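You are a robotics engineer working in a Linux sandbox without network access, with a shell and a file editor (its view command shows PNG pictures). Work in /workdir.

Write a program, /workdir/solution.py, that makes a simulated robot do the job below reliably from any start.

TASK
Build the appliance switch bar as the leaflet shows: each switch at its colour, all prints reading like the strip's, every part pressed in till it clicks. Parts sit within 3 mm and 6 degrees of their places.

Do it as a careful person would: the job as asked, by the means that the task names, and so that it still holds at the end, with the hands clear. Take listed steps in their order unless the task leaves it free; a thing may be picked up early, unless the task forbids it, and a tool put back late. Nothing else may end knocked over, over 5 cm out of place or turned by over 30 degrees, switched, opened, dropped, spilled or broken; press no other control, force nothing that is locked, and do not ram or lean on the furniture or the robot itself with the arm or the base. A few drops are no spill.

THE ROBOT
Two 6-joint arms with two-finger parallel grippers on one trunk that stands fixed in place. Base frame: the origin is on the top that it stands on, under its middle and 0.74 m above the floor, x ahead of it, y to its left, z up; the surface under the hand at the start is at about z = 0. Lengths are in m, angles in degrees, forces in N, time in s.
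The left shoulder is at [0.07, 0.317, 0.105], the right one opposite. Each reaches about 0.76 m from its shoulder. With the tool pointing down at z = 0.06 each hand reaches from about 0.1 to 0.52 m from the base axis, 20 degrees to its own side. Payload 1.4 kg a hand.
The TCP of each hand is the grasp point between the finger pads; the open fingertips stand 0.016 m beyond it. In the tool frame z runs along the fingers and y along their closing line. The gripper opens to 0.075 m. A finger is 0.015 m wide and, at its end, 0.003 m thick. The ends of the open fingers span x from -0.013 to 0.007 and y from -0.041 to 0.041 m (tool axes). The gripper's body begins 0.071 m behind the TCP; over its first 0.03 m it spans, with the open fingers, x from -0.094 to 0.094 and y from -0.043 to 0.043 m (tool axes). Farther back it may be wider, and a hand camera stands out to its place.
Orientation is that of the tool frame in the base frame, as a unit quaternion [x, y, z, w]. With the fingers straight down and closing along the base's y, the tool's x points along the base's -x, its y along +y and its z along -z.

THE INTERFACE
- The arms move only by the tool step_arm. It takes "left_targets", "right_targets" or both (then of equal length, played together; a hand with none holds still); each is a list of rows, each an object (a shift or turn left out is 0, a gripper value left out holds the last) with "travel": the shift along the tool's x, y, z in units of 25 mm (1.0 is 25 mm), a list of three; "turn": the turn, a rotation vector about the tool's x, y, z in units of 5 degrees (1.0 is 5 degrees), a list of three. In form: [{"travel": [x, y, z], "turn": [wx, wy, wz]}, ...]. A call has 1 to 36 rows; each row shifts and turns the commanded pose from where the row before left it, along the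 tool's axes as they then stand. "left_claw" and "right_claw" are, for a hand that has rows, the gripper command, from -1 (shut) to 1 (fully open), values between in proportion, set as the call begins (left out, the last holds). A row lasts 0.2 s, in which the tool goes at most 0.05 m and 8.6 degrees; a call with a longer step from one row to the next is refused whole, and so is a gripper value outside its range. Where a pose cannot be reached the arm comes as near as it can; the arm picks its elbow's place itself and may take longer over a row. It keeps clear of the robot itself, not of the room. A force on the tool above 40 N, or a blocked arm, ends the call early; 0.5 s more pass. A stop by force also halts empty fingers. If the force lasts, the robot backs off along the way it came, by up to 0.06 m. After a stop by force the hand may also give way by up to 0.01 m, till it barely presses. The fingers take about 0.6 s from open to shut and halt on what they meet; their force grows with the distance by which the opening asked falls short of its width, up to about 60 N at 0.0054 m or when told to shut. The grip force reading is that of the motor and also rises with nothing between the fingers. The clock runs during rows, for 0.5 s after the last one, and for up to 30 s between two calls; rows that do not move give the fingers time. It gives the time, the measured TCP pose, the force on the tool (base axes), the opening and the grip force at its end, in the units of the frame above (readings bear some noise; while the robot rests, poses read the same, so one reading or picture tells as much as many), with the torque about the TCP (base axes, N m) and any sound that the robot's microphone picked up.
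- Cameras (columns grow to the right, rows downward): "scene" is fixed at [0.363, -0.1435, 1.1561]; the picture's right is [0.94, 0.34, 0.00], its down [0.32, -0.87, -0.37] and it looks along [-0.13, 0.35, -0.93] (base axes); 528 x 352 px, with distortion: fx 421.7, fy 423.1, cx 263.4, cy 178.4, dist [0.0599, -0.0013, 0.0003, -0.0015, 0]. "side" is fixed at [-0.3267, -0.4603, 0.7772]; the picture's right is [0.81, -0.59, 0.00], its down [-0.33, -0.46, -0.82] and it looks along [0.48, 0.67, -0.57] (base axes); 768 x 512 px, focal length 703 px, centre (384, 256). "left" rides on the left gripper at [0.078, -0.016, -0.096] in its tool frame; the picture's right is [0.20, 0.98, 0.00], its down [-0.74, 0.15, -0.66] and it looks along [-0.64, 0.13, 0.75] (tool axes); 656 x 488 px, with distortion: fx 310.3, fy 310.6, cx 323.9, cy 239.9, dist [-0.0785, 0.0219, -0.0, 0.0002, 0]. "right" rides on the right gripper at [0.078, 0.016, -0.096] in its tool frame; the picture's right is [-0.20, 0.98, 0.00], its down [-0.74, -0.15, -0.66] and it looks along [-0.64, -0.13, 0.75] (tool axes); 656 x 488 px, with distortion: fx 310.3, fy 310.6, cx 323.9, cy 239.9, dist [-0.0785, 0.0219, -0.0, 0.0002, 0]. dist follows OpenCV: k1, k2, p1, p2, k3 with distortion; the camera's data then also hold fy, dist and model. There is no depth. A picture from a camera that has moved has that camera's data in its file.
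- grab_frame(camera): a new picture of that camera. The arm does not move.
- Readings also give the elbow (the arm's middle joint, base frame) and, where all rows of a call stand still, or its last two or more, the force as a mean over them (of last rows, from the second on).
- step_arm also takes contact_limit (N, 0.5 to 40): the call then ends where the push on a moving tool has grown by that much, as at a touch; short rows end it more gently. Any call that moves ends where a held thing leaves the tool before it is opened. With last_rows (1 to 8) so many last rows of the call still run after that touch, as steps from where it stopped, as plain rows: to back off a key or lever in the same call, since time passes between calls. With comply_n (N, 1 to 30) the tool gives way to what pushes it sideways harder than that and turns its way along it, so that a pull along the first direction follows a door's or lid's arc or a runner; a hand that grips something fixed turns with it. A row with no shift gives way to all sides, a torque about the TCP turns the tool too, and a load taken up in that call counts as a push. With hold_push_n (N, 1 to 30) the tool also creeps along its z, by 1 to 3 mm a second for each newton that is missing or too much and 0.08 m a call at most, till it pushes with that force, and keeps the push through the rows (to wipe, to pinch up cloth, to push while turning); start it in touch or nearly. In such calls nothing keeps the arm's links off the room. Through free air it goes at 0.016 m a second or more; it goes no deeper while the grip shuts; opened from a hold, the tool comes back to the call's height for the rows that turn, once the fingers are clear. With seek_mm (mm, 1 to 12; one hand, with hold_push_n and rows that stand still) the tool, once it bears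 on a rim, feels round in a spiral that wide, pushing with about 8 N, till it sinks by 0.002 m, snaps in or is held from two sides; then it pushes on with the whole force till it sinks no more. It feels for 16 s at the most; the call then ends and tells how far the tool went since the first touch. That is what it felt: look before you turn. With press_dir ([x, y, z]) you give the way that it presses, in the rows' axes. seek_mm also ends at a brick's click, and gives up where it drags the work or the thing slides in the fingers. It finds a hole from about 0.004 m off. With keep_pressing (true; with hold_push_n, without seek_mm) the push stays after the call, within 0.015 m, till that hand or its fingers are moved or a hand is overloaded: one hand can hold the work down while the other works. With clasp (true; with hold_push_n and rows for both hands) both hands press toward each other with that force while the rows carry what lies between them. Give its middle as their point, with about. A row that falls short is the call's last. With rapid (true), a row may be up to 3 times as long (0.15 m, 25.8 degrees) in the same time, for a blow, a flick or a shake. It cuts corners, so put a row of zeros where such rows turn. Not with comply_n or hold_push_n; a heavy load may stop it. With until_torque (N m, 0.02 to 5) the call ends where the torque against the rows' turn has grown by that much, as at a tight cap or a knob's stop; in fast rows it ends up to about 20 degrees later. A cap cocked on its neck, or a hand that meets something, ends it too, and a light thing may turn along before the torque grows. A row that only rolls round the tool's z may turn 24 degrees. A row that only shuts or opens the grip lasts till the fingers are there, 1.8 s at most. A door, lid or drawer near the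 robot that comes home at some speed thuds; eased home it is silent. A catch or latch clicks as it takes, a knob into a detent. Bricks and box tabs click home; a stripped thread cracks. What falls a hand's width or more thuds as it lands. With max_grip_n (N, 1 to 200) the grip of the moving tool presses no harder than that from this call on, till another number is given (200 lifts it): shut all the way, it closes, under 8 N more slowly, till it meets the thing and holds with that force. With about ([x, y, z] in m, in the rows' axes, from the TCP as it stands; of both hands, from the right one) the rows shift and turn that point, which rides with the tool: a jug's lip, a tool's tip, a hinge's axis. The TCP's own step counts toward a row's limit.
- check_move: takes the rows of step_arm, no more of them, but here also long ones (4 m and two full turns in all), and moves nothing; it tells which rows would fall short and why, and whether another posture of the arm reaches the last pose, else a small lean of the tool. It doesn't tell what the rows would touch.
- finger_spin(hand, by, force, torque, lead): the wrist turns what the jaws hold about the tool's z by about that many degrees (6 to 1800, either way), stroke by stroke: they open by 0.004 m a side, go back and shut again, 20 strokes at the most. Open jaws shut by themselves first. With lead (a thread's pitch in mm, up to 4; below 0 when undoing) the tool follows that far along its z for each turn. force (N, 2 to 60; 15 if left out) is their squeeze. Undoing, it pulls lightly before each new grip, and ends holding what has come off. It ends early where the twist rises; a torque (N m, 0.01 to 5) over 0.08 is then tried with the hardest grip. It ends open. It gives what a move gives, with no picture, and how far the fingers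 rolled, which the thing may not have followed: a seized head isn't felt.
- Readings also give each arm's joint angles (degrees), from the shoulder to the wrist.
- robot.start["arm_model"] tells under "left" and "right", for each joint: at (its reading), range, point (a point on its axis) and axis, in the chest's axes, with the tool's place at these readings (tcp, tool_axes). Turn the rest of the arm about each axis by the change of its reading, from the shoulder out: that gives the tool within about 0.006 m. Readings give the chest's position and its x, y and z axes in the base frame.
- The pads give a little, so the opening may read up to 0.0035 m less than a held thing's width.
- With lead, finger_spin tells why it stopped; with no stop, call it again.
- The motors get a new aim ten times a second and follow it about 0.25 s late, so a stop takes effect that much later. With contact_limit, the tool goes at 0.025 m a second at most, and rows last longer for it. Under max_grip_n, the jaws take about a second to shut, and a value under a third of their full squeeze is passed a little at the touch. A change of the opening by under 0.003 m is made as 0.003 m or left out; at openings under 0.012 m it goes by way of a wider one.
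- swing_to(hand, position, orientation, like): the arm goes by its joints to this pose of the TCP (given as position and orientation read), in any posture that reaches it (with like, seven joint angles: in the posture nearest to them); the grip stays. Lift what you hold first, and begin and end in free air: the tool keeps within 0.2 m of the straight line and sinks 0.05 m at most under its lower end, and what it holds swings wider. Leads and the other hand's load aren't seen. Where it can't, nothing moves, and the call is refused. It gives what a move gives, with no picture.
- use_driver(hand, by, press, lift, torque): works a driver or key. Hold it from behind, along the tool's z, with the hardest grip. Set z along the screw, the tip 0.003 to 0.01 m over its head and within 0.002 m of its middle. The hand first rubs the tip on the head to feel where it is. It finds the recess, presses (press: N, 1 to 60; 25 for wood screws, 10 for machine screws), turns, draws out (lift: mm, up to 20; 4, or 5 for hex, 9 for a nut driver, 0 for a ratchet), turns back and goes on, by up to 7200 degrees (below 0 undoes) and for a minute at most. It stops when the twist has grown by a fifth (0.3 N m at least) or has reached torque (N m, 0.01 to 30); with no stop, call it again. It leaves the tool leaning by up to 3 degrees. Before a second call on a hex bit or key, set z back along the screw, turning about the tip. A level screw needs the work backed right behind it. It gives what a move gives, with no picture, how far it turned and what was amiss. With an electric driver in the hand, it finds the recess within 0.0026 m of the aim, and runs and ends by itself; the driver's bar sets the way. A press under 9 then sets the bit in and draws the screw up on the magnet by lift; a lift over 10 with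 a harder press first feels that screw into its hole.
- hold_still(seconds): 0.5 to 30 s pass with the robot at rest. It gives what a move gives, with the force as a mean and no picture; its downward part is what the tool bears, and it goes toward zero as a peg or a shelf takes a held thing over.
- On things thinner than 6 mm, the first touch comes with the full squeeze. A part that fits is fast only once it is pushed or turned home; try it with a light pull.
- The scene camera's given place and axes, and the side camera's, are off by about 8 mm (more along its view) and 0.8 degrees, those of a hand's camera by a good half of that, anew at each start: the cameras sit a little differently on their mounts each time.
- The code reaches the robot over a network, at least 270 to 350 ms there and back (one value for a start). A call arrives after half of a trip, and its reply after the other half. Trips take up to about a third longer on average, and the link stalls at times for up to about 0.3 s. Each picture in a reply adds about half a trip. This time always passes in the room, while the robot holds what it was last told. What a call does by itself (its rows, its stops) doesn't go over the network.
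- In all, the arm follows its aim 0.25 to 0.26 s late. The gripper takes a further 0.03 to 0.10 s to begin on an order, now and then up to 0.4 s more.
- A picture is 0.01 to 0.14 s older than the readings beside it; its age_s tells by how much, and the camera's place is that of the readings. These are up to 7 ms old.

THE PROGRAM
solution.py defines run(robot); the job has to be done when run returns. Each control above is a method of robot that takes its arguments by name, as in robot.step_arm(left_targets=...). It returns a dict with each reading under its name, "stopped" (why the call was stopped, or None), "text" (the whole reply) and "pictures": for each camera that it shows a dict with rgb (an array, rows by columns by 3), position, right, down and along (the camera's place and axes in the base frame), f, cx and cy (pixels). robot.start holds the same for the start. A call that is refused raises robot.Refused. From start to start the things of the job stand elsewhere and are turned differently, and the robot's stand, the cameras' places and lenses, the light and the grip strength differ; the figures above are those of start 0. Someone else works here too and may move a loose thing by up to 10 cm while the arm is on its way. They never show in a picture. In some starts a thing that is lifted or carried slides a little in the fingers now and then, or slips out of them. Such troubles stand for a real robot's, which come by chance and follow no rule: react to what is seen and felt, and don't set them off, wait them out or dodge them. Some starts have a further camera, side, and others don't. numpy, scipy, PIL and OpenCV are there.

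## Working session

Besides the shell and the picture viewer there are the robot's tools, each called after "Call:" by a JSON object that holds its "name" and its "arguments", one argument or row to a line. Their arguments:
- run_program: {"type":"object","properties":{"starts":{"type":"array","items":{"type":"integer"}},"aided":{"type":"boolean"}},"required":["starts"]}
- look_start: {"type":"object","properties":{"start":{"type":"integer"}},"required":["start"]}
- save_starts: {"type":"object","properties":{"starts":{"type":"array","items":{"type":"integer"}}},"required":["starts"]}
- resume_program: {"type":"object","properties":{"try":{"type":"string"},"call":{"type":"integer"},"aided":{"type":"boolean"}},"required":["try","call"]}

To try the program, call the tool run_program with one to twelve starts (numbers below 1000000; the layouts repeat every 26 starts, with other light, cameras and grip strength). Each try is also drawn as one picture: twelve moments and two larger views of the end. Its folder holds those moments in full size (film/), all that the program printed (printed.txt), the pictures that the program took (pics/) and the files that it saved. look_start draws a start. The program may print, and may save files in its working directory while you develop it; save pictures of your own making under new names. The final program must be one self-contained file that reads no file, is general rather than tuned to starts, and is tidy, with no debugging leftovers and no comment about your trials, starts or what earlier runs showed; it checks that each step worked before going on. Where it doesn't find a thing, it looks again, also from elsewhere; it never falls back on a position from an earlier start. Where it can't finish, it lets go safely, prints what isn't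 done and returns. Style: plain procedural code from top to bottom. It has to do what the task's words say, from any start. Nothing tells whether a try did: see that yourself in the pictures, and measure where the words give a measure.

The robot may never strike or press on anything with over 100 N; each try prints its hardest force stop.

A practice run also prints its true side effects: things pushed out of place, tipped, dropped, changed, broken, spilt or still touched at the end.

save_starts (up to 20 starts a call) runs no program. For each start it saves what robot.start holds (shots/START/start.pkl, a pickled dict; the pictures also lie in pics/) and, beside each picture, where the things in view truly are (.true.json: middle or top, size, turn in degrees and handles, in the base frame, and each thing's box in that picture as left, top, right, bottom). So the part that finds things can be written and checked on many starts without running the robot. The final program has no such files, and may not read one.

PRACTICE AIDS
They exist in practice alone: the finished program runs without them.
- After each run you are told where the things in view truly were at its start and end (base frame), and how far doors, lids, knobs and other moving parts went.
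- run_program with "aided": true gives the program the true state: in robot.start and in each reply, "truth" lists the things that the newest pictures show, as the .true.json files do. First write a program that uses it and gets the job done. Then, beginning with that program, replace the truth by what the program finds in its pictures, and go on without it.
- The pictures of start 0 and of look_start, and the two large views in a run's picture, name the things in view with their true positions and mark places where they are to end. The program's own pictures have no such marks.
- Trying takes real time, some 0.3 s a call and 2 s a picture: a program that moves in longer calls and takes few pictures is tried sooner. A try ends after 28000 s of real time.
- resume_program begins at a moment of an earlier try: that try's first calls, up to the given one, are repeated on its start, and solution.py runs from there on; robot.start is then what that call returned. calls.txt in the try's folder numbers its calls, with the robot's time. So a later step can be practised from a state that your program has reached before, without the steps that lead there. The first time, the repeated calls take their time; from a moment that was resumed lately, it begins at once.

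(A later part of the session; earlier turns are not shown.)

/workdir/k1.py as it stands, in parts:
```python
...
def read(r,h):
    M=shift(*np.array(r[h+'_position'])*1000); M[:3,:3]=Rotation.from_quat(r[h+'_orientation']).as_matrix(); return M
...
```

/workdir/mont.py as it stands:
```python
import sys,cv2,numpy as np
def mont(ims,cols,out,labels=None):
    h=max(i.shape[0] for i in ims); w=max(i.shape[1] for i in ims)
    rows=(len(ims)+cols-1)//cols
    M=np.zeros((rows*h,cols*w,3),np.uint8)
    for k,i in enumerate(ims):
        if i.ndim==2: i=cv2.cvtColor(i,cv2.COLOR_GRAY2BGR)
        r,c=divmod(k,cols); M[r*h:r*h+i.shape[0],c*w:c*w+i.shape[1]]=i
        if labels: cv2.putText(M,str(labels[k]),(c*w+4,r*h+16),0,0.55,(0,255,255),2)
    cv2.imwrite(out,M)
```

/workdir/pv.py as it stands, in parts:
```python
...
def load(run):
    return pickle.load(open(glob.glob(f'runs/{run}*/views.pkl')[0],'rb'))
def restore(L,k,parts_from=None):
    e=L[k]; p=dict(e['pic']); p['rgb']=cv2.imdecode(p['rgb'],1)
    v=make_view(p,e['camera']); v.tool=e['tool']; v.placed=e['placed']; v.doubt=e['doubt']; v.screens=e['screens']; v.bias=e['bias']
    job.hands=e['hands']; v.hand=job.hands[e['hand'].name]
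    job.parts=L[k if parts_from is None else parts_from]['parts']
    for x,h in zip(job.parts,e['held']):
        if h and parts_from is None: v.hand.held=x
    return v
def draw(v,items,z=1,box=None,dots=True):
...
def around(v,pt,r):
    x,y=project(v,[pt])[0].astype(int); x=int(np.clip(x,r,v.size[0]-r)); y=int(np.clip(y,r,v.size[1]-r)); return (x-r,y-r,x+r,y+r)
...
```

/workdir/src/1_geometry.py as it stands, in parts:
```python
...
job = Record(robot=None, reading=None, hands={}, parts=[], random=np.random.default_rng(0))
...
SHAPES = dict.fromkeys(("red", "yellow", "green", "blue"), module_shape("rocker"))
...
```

```bash
cd /workdir; grep -v '] look ' runs/012_start10/dev.txt | grep -v '   part' | cut -c1-170 | awk 'NR<=62 || /PICK|PLACE|TROUBLE|SEATED|REPLY/ || NR>95' | head -190
```

```text
[37 72s v15] PICK grommet for grommet at [108.  -89.6   6.6] left cost 0.0 from [-0.2 -0.   1. ]
[39 76s v16]   refit True 0.88 grommet [ 0.5 -0.3 -1.1 -0.   0.2  0. ]
[42 82s v16]   grip left 0.2 w 24.4 of 26 31.8
[44 83s v17]   hold 0.80 n 45 w 24.4 [ 0.4  0.2 -1.6  0.  -0.4  0. ]
[44 83s v17] PLACE grommet [60.   0.  21.8] [0. 0. 1.] True False
[46 86s v18]   hold 0.69 n 45 w 24.4 [ 0.2  0.1 -0.3  0.2  0.7  0. ]
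[46 86s v18]   line [-3.75, 0.71, 32.31, 0.38, 0.87, -0.09] True
[51 92s v19]   hold 0.69 n 26 w 24.4 [ 0.1 -0.1 -0.  -0.2 -0.9 -0. ]
[51 92s v19]   line [-1.1, 0.9, -1.36, -0.19, -0.66, 0.04] True
[53 93s v20]   hold 0.82 n 28 w 24.4 [-0.  -0.   0.  -0.2 -0.   0. ]
[53 93s v20]   line [-1.07, -0.04, 0.66, -0.84, -1.03, 0.05] True
[58 98s v21]   hold 0.80 n 30 w 24.4 [ 0.  -0.  -0.  -0.1 -0.2 -0. ]
[58 98s v21]   line [0.1, -0.13, -0.29, -0.06, -0.27, 0.19] True
[59 100s v21]    cmd 7.2 at [-0.  -0.6  6.9] f [1.4 0.  0.7] w 24.4
[60 100s v21]    cmd 5.7 at [ 0.4 -1.8  4.9] f [ 1.3 -0.1  1.3] w 24.4
[61 102s v21]    cmd 4.2 at [-0.1 -1.1  3.7] f [ 2.3 -0.3  1.7] w 24.4
[62 102s v21]    cmd 2.2 at [ 0.2 -1.3  3.2] f [ 2.5 -0.1  5.2] w 24.4
[63 104s v21]    cmd 1.2 at [ 0.6 -1.5  3.3] f [1.9 0.2 5. ] w 24.4
[64 104s v21]    cmd -0.8 at [ 0.4 -1.4  3.3] f [3.1 0.2 6.5] w 24.4
[65 106s v21]    cmd -2.8 at [ 0.4 -1.2  3.1] f [ 4.  -0.1  9.9] w 24.4
[66 106s v21]    cmd -4.8 at [ 0.8 -1.1  3. ] f [ 3.2 -0.1  9.5] w 24.4
[67 108s v21]    cmd -6.8 at [ 0.7 -0.6  2.8] f [ 2.8  0.4 12.3] w 24.4
[68 108s v22]   hold 0.65 n 17 w 24.4 [ 0.2 -0.2 -0.1 -0.1  0.5 -0. ]
[68 108s v22]    pressed [-0.5 -0.8  3.  -0.3  0.5  0.1]
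[72 113s v23]   SEATED grommet 0.78 [ 0.6  0.3  0.1 -0.3 -0.6  0. ]
[72 113s v23] PICK grommet for grommet at [278.6  -4.9   6.2] left cost 0.0 from [-0.2 -0.   1. ]
[74 117s v24]   refit True 0.89 grommet [ 1.1 -0.7 -0.9 -0.1 -0.1  0. ]
[79 124s v24]   grip left 1.0 w 24.5 of 26 36.7
[81 126s v25]   hold 0.76 n 45 w 24.5 [-0.3  0.3 -1.4  0.1 -0.8  0. ]
[81 126s v25] PLACE grommet [-60.    0.   21.8] [0. 0. 1.] True False
[83 130s v26]   hold 0.74 n 46 w 24.5 [ 0.1  0.  -0.2 -0.1 -0.2  0. ]
[83 130s v26]   line [-2.73, -1.27, 34.55, -0.25, 0.03, -0.09] True
[88 135s v27]   hold 0.93 n 29 w 24.5 [-0.  -0.1  0.1 -0.4 -0.8 -0. ]
[88 135s v27]   line [0.16, 0.39, -0.84, 0.07, -0.88, 0.19] True
[90 136s v28]   hold 1.00 n 28 w 24.5 [-0.1 -0.   0.1 -0.2  0.2  0. ]
[90 136s v28]   line [-0.52, 0.16, -0.85, -0.15, -0.56, 0.17] True
[92 138s v29]   hold 0.97 n 29 w 24.5 [ 0.   0.   0.  -0.1 -0.1  0. ]
[92 138s v29]   line [-0.48, -0.6, -0.94, -0.49, -0.71, 0.14] True
[94 140s v30]   hold 0.97 n 31 w 24.5 [-0.  -0.1  0.  -0.2  0.  -0. ]
[94 140s v30]   line [0.22, -0.82, 0.04, -0.67, -1.05, 0.12] True
[99 144s v31]   hold 0.85 n 33 w 24.5 [ 0.   0.  -0.1  0.   0.1  0. ]
[99 144s v31]   line [0.18, -0.09, 0.12, 0.55, 0.22, 0.12] True
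[100 146s v31]    cmd 7.6 at [-0.1 -1.   6.7] f [ 0.4 -0.3  2. ] w 24.5
[101 147s v31]    cmd 6.1 at [-0.6 -1.8  5.2] f [ 0.  -1.2  2.2] w 24.5
[102 148s v31]    cmd 4.6 at [-0.3 -0.8  4.6] f [ 0.2 -1.   0.8] w 24.5
[103 149s v31]    cmd 2.6 at [ 0.  -1.3  3.6] f [ 0.7 -0.9  3.3] w 24.5
[104 150s v31]    cmd 1.6 at [ 0.  -1.3  3.6] f [-0.4 -0.7  4.2] w 24.5
[105 151s v31]    cmd -0.4 at [ 0.  -1.2  3.4] f [ 1.4 -0.3  5.9] w 24.5
[106 152s v31]    cmd -2.4 at [ 0.  -1.   3.3] f [ 0.4 -0.2  9.5] w 24.5
[107 153s v31]    cmd -4.4 at [-0.1 -1.   3.2] f [ 0.8 -0.3 10.6] w 24.5
[108 154s v31]    cmd -6.4 at [-0.1 -0.8  3.2] f [ 0.6 -1.1 11.4] w 24.5
[109 154s v32]   hold 0.67 n 18 w 24.5 [ 0.1 -0.  -0.  -0.2  0.2 -0. ]
[109 154s v32]    pressed [-0.6 -0.3  3.2  0.6  0.4  0.1]
[113 159s v33]   SEATED grommet 0.85 [ 0.8 -0.1 -0.  -0.1 -0.   0. ]
[113 159s v33] PICK grid for grid at [-154.2  135.4   13.2] left cost 0.0 from [-0. -0.  1.]
[115 164s v34]   refit True 0.87 grid [-1.3 -0.5 -0.7  0.2 -0.1  0.4]
[120 172s v34]   grip left 0.2 w 53.4 of 54.0 31.6
[122 173s v35]   hold 0.87 n 279 w 53.4 [ 0.3  0.1  1.1 -0.3  0.2 -0.3]
[122 173s v35] PLACE grid [ 0.   0.  47.9] [0. 0. 1.] True False
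[124 176s v36]   hold 0.93 n 281 w 53.4 [ 0.   0.   0.  -0.1 -0.   0. ]
[124 176s v36]   line [1.0, 0.74, 35.92, -0.41, 0.2, 0.1] True
[129 182s v37]   hold 0.96 n 281 w 53.4 [-0.1  0.  -0.1  0.3  0.1 -0. ]
[152 204s v43]   SEATED grid 0.91 [ 0.  -0.6  1.8  0.   0.  -0.1]
[152 204s v43] PICK blue for blue at [-341.4   70.    11. ] left cost 1 from [-1.  -0.  -0.1]
[161 219s v45] PLACE blue [-260.  -100.    12.3] [-1.   0.   0.1] False False
[166 230s v46] PICK green for green at [-184.5  -89.9   10.6] left cost 1 from [-0.7 -0.   0.7]
[175 246s v48] PLACE green [-180.  -120.    22.2] [0. 0. 1.] False False
[177 252s v49]   hold 0.81 n 162 w 36.9 [-0.3  0.   0.1  0.  -0.9 -0.2]
[178 255s v49]   down [ 2.   0.5 -0.4 -0.2  0.1  0.3] [0.0, -1.9, 1.6]
[180 259s v49] PICK green for green at [-178.4 -120.5   21. ] left cost 0 from [-0. -0.  1.]
[182 262s v50]   refit True 0.71 green [   0.1   -1.4    0.3   -0.1   -0.5 -179.9]
[182 262s v50] PICK green for green at [-178.4 -119.1   21.3] left cost 0 from [-0. -0.  1.]
[184 264s v51]   refit True 0.76 green [-0.7  0.3  0.1  0.3  0.1 -0.1]
[189 272s v51]   grip left 0.9 w 37.1 of 38 32.1
[191 273s v52]   hold 0.67 n 166 w 37.1 [-1.1 -0.1 -3.2 -1.2 -1.3  0.4]
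[191 273s v52] PLACE green [13.   0.  56.4] [0. 0. 1.] True True
[193 277s v53]   hold 0.65 n 169 w 37.1 [ 0.8  0.2  1.6  1.1  0.5 -0.3]
[193 277s v53]   line [1.83, 1.69, 20.4, 0.68, 0.07, -0.3] True
[198 282s v54]   hold 0.71 n 168 w 37.1 [-0.3 -0.1 -1.4 -0.5 -2.2  0.1]
[198 282s v54]   line [1.53, -0.07, -1.61, -0.12, -1.97, -0.26] True
[203 287s v55]   hold 0.70 n 164 w 37.1 [-0.7 -0.1 -0.7 -0.8  1.8  0.2]
[203 287s v55]   line [-2.28, -1.08, -2.18, -0.97, 2.12, 0.24] True
[208 291s v56]   hold 0.68 n 170 w 37.1 [ 0.6  0.   0.1  0.3 -3.6  0. ]
[208 291s v56]   line [2.06, -0.34, -0.2, 0.14, -3.35, -0.19] True
[213 296s v57]   hold 0.65 n 163 w 37.1 [ 0.  -0.1  0.3 -0.4  0.7  0.1]
[213 296s v57]   line [-0.23, -0.85, -0.27, -1.03, 0.81, 0.05] True
[218 301s v58]   hold 0.64 n 166 w 37.1 [ 0.1  0.1  0.2  0.2  0.  -0.1]
[218 301s v58]   line [-0.35, -1.47, -1.01, -0.03, 0.63, -0.24] True
[220 304s v58]    cmd 21.7 at [ 0.3 -0.6 22.6] f [ 1.2 -1.  -1.3] w 37.1
[221 305s v58]    cmd 20.2 at [-0.1 -1.  22. ] f [ 0.5 -1.4 -0.3] w 37.1
[222 306s v58]    cmd 18.7 at [ 0.  -0.8 20. ] f [1.2 0.5 0.6] w 37.1
[223 307s v58]    cmd 16.7 at [-0.  -1.5 16.2] f [ 1.3 -0.9  0.2] w 37.1
[224 308s v58]    cmd 3.0 at [ 0.3 -0.7  7.7] f [ 0.4 -0.7  4.7] w 37.1
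[225 309s v58]    cmd 1.0 at [ 0.  -0.7  6.8] f [ 0.3 -0.4  5.1] w 37.1
[226 310s v58]    cmd -1.0 at [ 0.3 -0.5  5.3] f [0.4 0.8 6.5] w 37.1
[227 311s v58]    cmd -3.0 at [-0.1 -0.6  4.3] f [-0.3 -0.2  7.3] w 37.1
[228 312s v58]    cmd -5.0 at [-0.5 -0.6  3.1] f [0.2 0.7 7.3] w 37.1
[229 313s v58]    cmd -7.0 at [-0.1 -0.6  1.5] f [0.3 1.  7.4] w 37.1
[230 314s v58]    cmd -9.0 at [-0.  -0.7 -0. ] f [-1.2  1.1  7.8] w 37.1
[231 315s v58]    cmd -11.0 at [-0.2 -0.7 -0.6] f [-0.7  0.7 11.7] w 37.1
[232 315s v59]   hold 0.62 n 126 w 37.1 [ 0.7 -0.1  1.1  0.5  3.4  0.4]
[232 315s v59]    pressed [-0.6  0.1 -0.3  0.8  4.1  0.8]
[236 321s v60]   SEATED green 0.73 [-0.6  0.4  1.7  1.1  1.  -0.2]
[236 321s v60] PICK blue for blue at [-260.3 -100.6   10.1] left cost 0 from [-0.7 -0.   0.7]
[238 327s v61]   refit True 0.92 blue [-0.1  3.2 -1.5  0.6 -0.2  0.4]
[243 335s v61]   grip left 1.2 w 36.9 of 38 35.9
[245 336s v62]   hold 0.91 n 161 w 36.9 [ 1.5 -0.  -0.8  0.3 -0.6  0.1]
[245 336s v62] PLACE blue [-220.   -80.    22.2] [0. 0. 1.] False False
[247 343s v63]   hold 0.86 n 162 w 36.9 [-0.1  0.1  0.   0.4 -1.1  0.1]
[248 346s v63]   down [ 0.2  0.   0.4 -0.4  0.2  0.2] [-0.9, -0.1, 1.8]
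[250 349s v63] PICK blue for blue at [-219.2  -79.8   21.3] left cost 0 from [-0. -0.  1.]
[252 352s v64]   refit True 0.80 blue [ -1.2   0.2   0.2  -0.    0.3 179.5]
[252 352s v64] PICK blue for blue at [-218.4  -80.7   21.5] left cost 0 from [-0. -0.  1.]
[254 354s v65]   refit True 0.78 blue [ 0.2 -0.1  0.2  0.3  0.1 -0. ]
[259 362s v65]   grip left 0.7 w 37.1 of 38 32.6
[261 363s v66]   hold 0.79 n 170 w 37.1 [ 0.1  0.3 -1.7  0.9 -3.  -0.3]
[261 363s v66] PLACE blue [-39.    0.   56.4] [0. 0. 1.] True True
[263 367s v67]   hold 0.76 n 168 w 37.1 [-0.  -0.   0.6 -0.2  1.5  0.2]
[263 367s v67]   line [0.63, -0.06, 19.48, -0.63, 1.57, 0.04] True
[268 372s v68]   hold 0.73 n 168 w 37.1 [ 0.3 -0.   0.6 -0.5  0.5  0.1]
[268 372s v68]   line [-0.14, 0.14, 1.34, -0.23, 1.06, -0.17] True
[269 373s v68]    cmd 24.0 at [ 0.8  0.1 23.1] f [-1.6  0.1 -1.8] w 37.1
[270 374s v68]    cmd 22.5 at [ 0.6 -0.5 21.7] f [-3.7 -0.5 -2.4] w 37.1
[271 375s v68]    cmd 21.0 at [ 0.7 -0.2 20. ] f [-2.3 -0.3 -1.4] w 37.1
[272 376s v68]    cmd 19.0 at [ 0.7 -0.1 18.4] f [-2.3  0.6 -1.8] w 37.1
[273 378s v68]    cmd 3.0 at [ 0.4 -0.   2.5] f [-1.7  0.1 -0.5] w 37.1
[274 379s v68]    cmd 1.0 at [ 0.4 -0.   2.2] f [-2.7 -1.   2. ] w 37.1
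[275 380s v68]    cmd -1.0 at [0.7 0.2 1.9] f [-1.8  1.2  4.2] w 37.1
[276 381s v68]    cmd -3.0 at [0.5 0.2 1.7] f [-0.8  1.4  7. ] w 37.1
[277 382s v68]    cmd -5.0 at [0.6 0.4 1.6] f [-1.4  1.7  7.3] w 37.1
[278 383s v68]    cmd -7.0 at [0.6 0.6 1.5] f [-2.6  0.9  9.5] w 37.1
[279 384s v68]    cmd -9.0 at [0.5 0.8 1.4] f [-1.6  1.2  9.6] w 37.1
[280 384s v69]   hold 0.83 n 148 w 37.1 [-0.2 -0.1 -0.2 -0.3  1.2  0. ]
[280 384s v69]    pressed [ 0.4  0.3  1.5 -0.2  2.1 -0.1]
[284 390s v70]   SEATED blue 0.73 [ 0.3  0.5  2.   0.3  0.3 -0.1]
[284 390s v70] real time 232 cpu 23
```

```bash
cd /workdir; grep -v '] look ' runs/012_start6/dev.txt | grep -v '   part' | grep -v '   cmd\|  hold\| line'| cut -c1-200 | head -32 | tail -22; grep -v '] look ' runs/012_start10/dev.txt | sed -n '68,95p' | cut -c1-150; cat > t3.py <<'EOF'
exec(open("pv.py").read().split("if __name__")[0])
L=load('012_start10'); ims=[]
for k in (53,58,68,70):
    v=restore(L,k,k+1 if k<70 else k); p=[p for p in job.parts if p.kind==('green' if k<60 else 'blue')][0]
    pose=v.tool@L[k+1]['hand'].grip if k<70 else p.pose
    b=around(v,pose[:3,3],80); ims+= [draw(v,[],3,b),draw(v,[(SHAPES[p.kind],pose)],3,b)]
mont(ims[0::2]+ims[1::2],4,'v/a.png')
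EOF
OMP_NUM_THREADS=1 python t3.py
```

```text
[90 139s v26]   SEATED grommet 0.78 [ 0.8 -0.3  0.3 -0.  -0.4  0. ]
[90 139s v26] PICK grommet for grommet at [ 394.6 -177.5    6.7] left cost 0.0 from [ 0.2 -0.   1. ]
[92 145s v27]   refit True 0.88 grommet [ 0.6  1.2 -1.   0.   0.1 -0. ]
[97 152s v27]   grip left 1.5 w 24.4 of 26 36.8
[99 154s v28] PLACE grommet [ 180. -120.    7.] [0. 0. 1.] False False
[102 161s v29]   down [ 1.8 -0.4  0.7 -0.1  0.2  0.1] [0.6, 1.0, 1.3]
[104 165s v29] PICK grommet for grommet at [ 179.7 -122.1    6.5] left cost 0.0 from [-0.2 -0.   1. ]
[106 168s v30]   refit True 0.84 grommet [-0.8 -0.4 -1.4 -0.  -0.1  0. ]
[111 176s v30]   grip left 1.2 w 24.3 of 26 37.3
[113 177s v31] PLACE grommet [-60.    0.   21.8] [0. 0. 1.] True False
[142 208s v37]   REPLY step_arm None | ['heard: snap'] ['heard']
[145 211s v38]    pressed [ 2.5 -0.1 -2.1  0.7 -1.3  0.2]
[149 216s v39]   SEATED grommet 0.81 [ 0.3 -0.  -0.7 -0.3 -0.3  0. ]
[149 216s v39] PICK grid for grid at [-155.5  134.5   11.4] left cost 0.0 from [-0. -0.  1.]
[151 221s v40]   refit True 0.89 grid [-0.   0.1  0.3  0.1  0.3  0. ]
[156 228s v40]   grip left 1.0 w 53.3 of 54.0 36.7
[158 230s v41] PLACE grid [ 0.   0.  47.9] [0. 0. 1.] True False
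[188 260s v48]    pressed [ 0.7 -0.1  1.6  0.3  0.1 -0.1]
[192 265s v49]   SEATED grid 0.96 [ 1.2 -0.2  2.1  0.1 -0.1 -0.3]
[192 265s v49] PICK module for green at [47.8 79.9 12.4] left cost 1 from [-1.  -0.  -0.1]
[194 271s v50]   refit True 0.84 module [ 1.  -0.6 -0.1  0.1  0.  -0. ]
[198 277s v50]   grip left 0.4 w 37.1 of 38 37.0
[135 186s v40]   hold 0.96 n 281 w 53.4 [-0. -0.  0.  0.  0. -0.]
[135 186s v40]   line [0.3, -0.54, 0.03, 0.77, -0.06, 0.04] True
[137 188s v41]   hold 0.97 n 282 w 53.4 [ 0.  0.  0. -0. -0.  0.]
[137 188s v41]   line [-0.23, 1.51, -0.0, 1.19, 0.09, 0.07] True
[139 190s v41]    cmd 6.5 at [-0.5  3.1  5.7] f [-2.1 -0.5 -0.5] w 53.4
[140 191s v41]    cmd 5.0 at [-0.4  2.9  3.9] f [-1.9  0.4  0. ] w 53.4
[141 192s v41]    cmd 3.5 at [-0.5  2.6  2.6] f [-1.5 -0.8  0.8] w 53.4
[142 193s v41]    cmd 1.5 at [-0.2  2.6  2.2] f [-0.8  0.8  2.4] w 53.4
[143 194s v41]    cmd 0.5 at [-0.4  2.5  2.1] f [-1.4  0.6  4.2] w 53.4
[144 196s v41]    cmd -1.5 at [-0.6  2.7  1.9] f [-0.2  0.3  5. ] w 53.4
[145 196s v41]    cmd -3.5 at [-0.6  2.6  1.8] f [0.9 0.  7. ] w 53.4
[146 198s v41]    cmd -5.5 at [-0.6  2.6  1.6] f [ 1.4  0.9 10.3] w 53.4
[147 198s v41]    cmd -7.5 at [-0.5  2.6  1.6] f [-0.5  0.6 11. ] w 53.4
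[148 198s v42]   hold 0.97 n 281 w 53.4 [-0.  -0.  -0.  -0.   0.1 -0. ]
[148 198s v42]    pressed [-0.7 -0.4  1.7  0.2  0.1 -0.1]
[152 204s v43]   SEATED grid 0.91 [ 0.  -0.6  1.8  0.   0.  -0.1]
[152 204s v43] PICK blue for blue at [-341.4   70.    11. ] left cost 1 from [-1.  -0.  -0.1]
[154 210s v44]   refit True 0.92 blue [-0.1  1.4 -0.4 -0.9  0.4 -0.1]
[159 218s v44]   grip left 1.3 w 37.1 of 38 35.7
[161 219s v45]   hold 0.73 n 162 w 37.1 [ 1.3  0.2 -0.3  0.3  1.1 -0.2]
[161 219s v45] PLACE blue [-260.  -100.    12.3] [-1.   0.   0.1] False False
[163 223s v46]   hold 0.80 n 162 w 37.1 [ 0.4  0.2 -0.3  1.   0.1  0.9]
[164 226s v46]   down [-0.6 -1.7  0.1  0.1 -0.  -0.2] [-0.1, -0.8, 1.0]
[166 230s v46] PICK green for green at [-184.5  -89.9   10.6] left cost 1 from [-0.7 -0.   0.7]
[168 237s v47]   refit True 0.79 green [ 0.9  0.8 -0.1  0.4  0.1 -0.1]
[173 245s v47]   grip left 0.7 w 36.9 of 38 36.2
[175 246s v48]   hold 0.84 n 161 w 36.9 [ 0.6 -0.1 -0.6  0.6  1.   0.4]
[175 246s v48] PLACE green [-180.  -120.    22.2] [0. 0. 1.] False False
```

View /workdir/v/a.png

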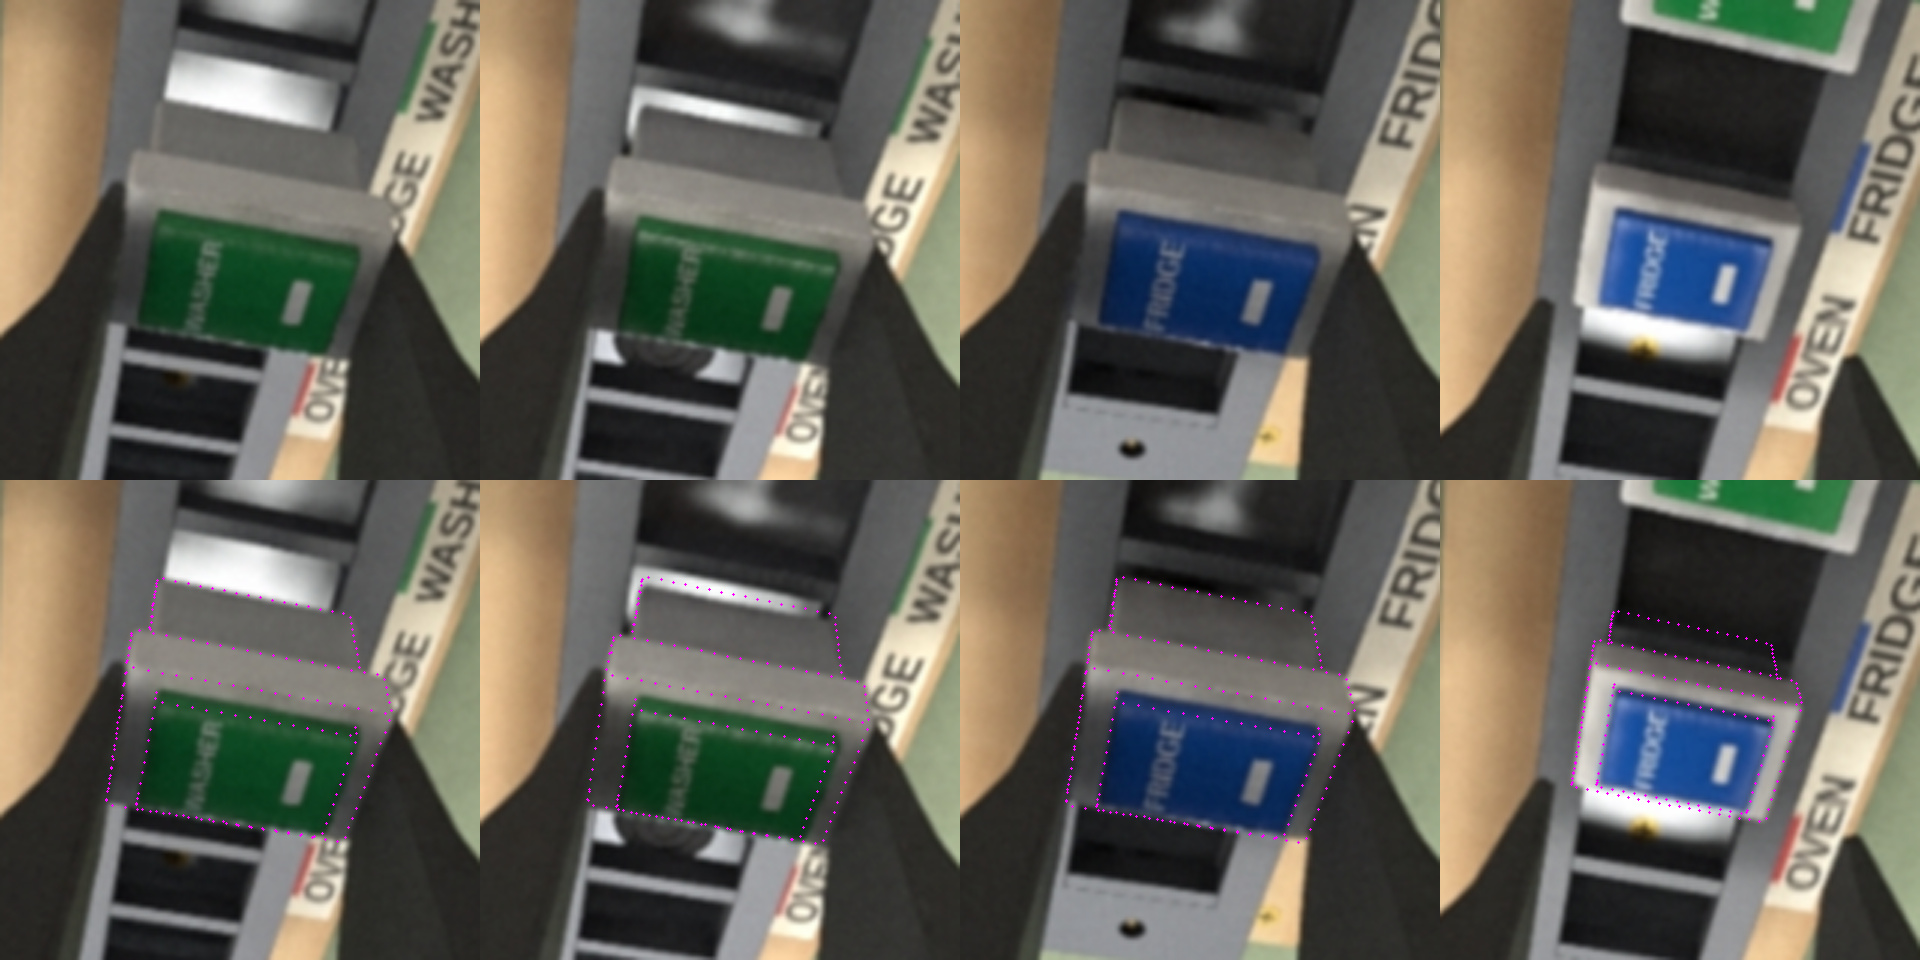

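```bash
cd /workdir; grep -v '] look ' runs/012_start6/dev.txt | grep -v '   part' | cut -c1-150 > /tmp/a.txt; grep -B9 -A6 snap /tmp/a.txt; grep -A14 'PICK module' /tmp/a.txt | head -60 | grep -v '^  '; tail -8 runs/012_start6/calls.txt | cut -c1-200
```

```text
[133 199s v37]    cmd 6.5 at [2.  0.8 4.6] f [0.6 0.5 2.5] w 24.2
[134 200s v37]    cmd 5.0 at [1.7 0.3 3.2] f [ 1.6 -0.4  1.8] w 24.2
[135 201s v37]    cmd 3.5 at [1.6 0.2 1.8] f [ 1.  -0.1  4. ] w 24.2
[136 202s v37]    cmd 1.5 at [1.7 0.3 1.6] f [-0.3 -1.   5. ] w 24.2
[137 204s v37]    cmd 0.5 at [1.9 0.4 1.6] f [ 1.  -0.5  6. ] w 24.2
[138 204s v37]    cmd -1.5 at [1.9 0.5 1.4] f [1.2 0.2 9.9] w 24.2
[139 206s v37]    cmd -3.5 at [2.1 0.7 1.5] f [ 0.6  0.1 11.4] w 24.1
[140 206s v37]    cmd -5.5 at [2.1 1.  1.5] f [ 0.5  0.3 13.3] w 24.1
[141 208s v37]    cmd -7.5 at [2.1 1.2 1.3] f [-0.3  0.6 14.9] w 24.1
[142 208s v37]   REPLY step_arm None | ['heard: snap'] ['heard']
[142 209s v37]    cmd -9.5 at [ 0.4  0.4 -4.2] f [-0.8  0.8  8.7] w 24.2
[143 210s v37]    cmd -11.5 at [ 0.2  0.3 -4.4] f [-1.5  0.3 11.3] w 24.1
[144 211s v37]    cmd -13.5 at [-0.   0.3 -4.5] f [-0.7  0.7 13.5] w 24.1
[145 211s v38]   hold 0.83 n 12 w 24.1 [ 0.1 -0.1 -0.  -0.1 -0.3 -0. ]
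[145 211s v38]    pressed [ 2.5 -0.1 -2.1  0.7 -1.3  0.2]
[149 216s v39]   SEATED grommet 0.81 [ 0.3 -0.  -0.7 -0.3 -0.3  0. ]
[192 265s v49] PICK module for green at [47.8 79.9 12.4] left cost 1 from [-1.  -0.  -0.1]
[194 271s v50]   refit True 0.84 module [ 1.  -0.6 -0.1  0.1  0.  -0. ]
[198 277s v50]   grip left 0.4 w 37.1 of 38 37.0
[200 279s v51]   hold 0.77 n 122 w 37.1 [ 1.4 -0.3  0.1  0.3 -0.2 -1. ]
[200 279s v51] PLACE module [-140.  -160.    12.3] [-1.   0.   0.1] False False
[202 285s v52]   hold 0.64 n 123 w 36.9 [ 0.9  0.3 -0.8 -0.1 -1.3  0.7]
[203 288s v52]   down [ 0.5  3.6  0.1 -0.3  0.2  0.1] [0.8, -0.3, 0.6]
[205 292s v52] PICK module for blue at [-136.5 -161.3   12.2] left cost 0 from [-0.7 -0.   0.7]
[207 296s v53]   refit True 0.81 green [ 0.3  0.2 -0.9 -0.4  0.  -0.3]
[207 296s v53] PICK green for green at [-135.9 -160.7   11.9] left cost 0 from [-0.7 -0.   0.7]
[209 298s v54]   refit True 0.96 green [ 0.7 -0.2 -0.3  0.1  0.3 -0.3]
[214 307s v54] TROUBLE the fingers did not get round the part
[214 307s v54] PICK green for green at [-136.  -160.3   11.2] left cost 0 from [-0.7 -0.   0.7]
[216 310s v55]   refit True 0.90 green [ 0.1  0.4 -0.1  0.1  0.1 -0.2]
[221 318s v55]   grip left 2.3 w 36.9 of 38 36.1
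[222 318s v55]   REPLY step_arm stopped in row 4 (left hand): the held thing left the tool; the commanded pose is now the measured one | ['stopped in 
[222 320s v55] TROUBLE the arm was stopped: stopped in row 4 (left hand): the held thing left the tool; the commanded pose is now the measured one
[222 320s v55] Traceback (most recent call last):
215 309.9 s step_arm
216 310.2 s grab_frame
217 312.7 s step_arm
218 313.7 s step_arm
219 314.7 s step_arm
220 315.9 s step_arm
221 317.7 s step_arm
222 319.6 s step_arm
```

View /workdir/runs/012_start6/film.png

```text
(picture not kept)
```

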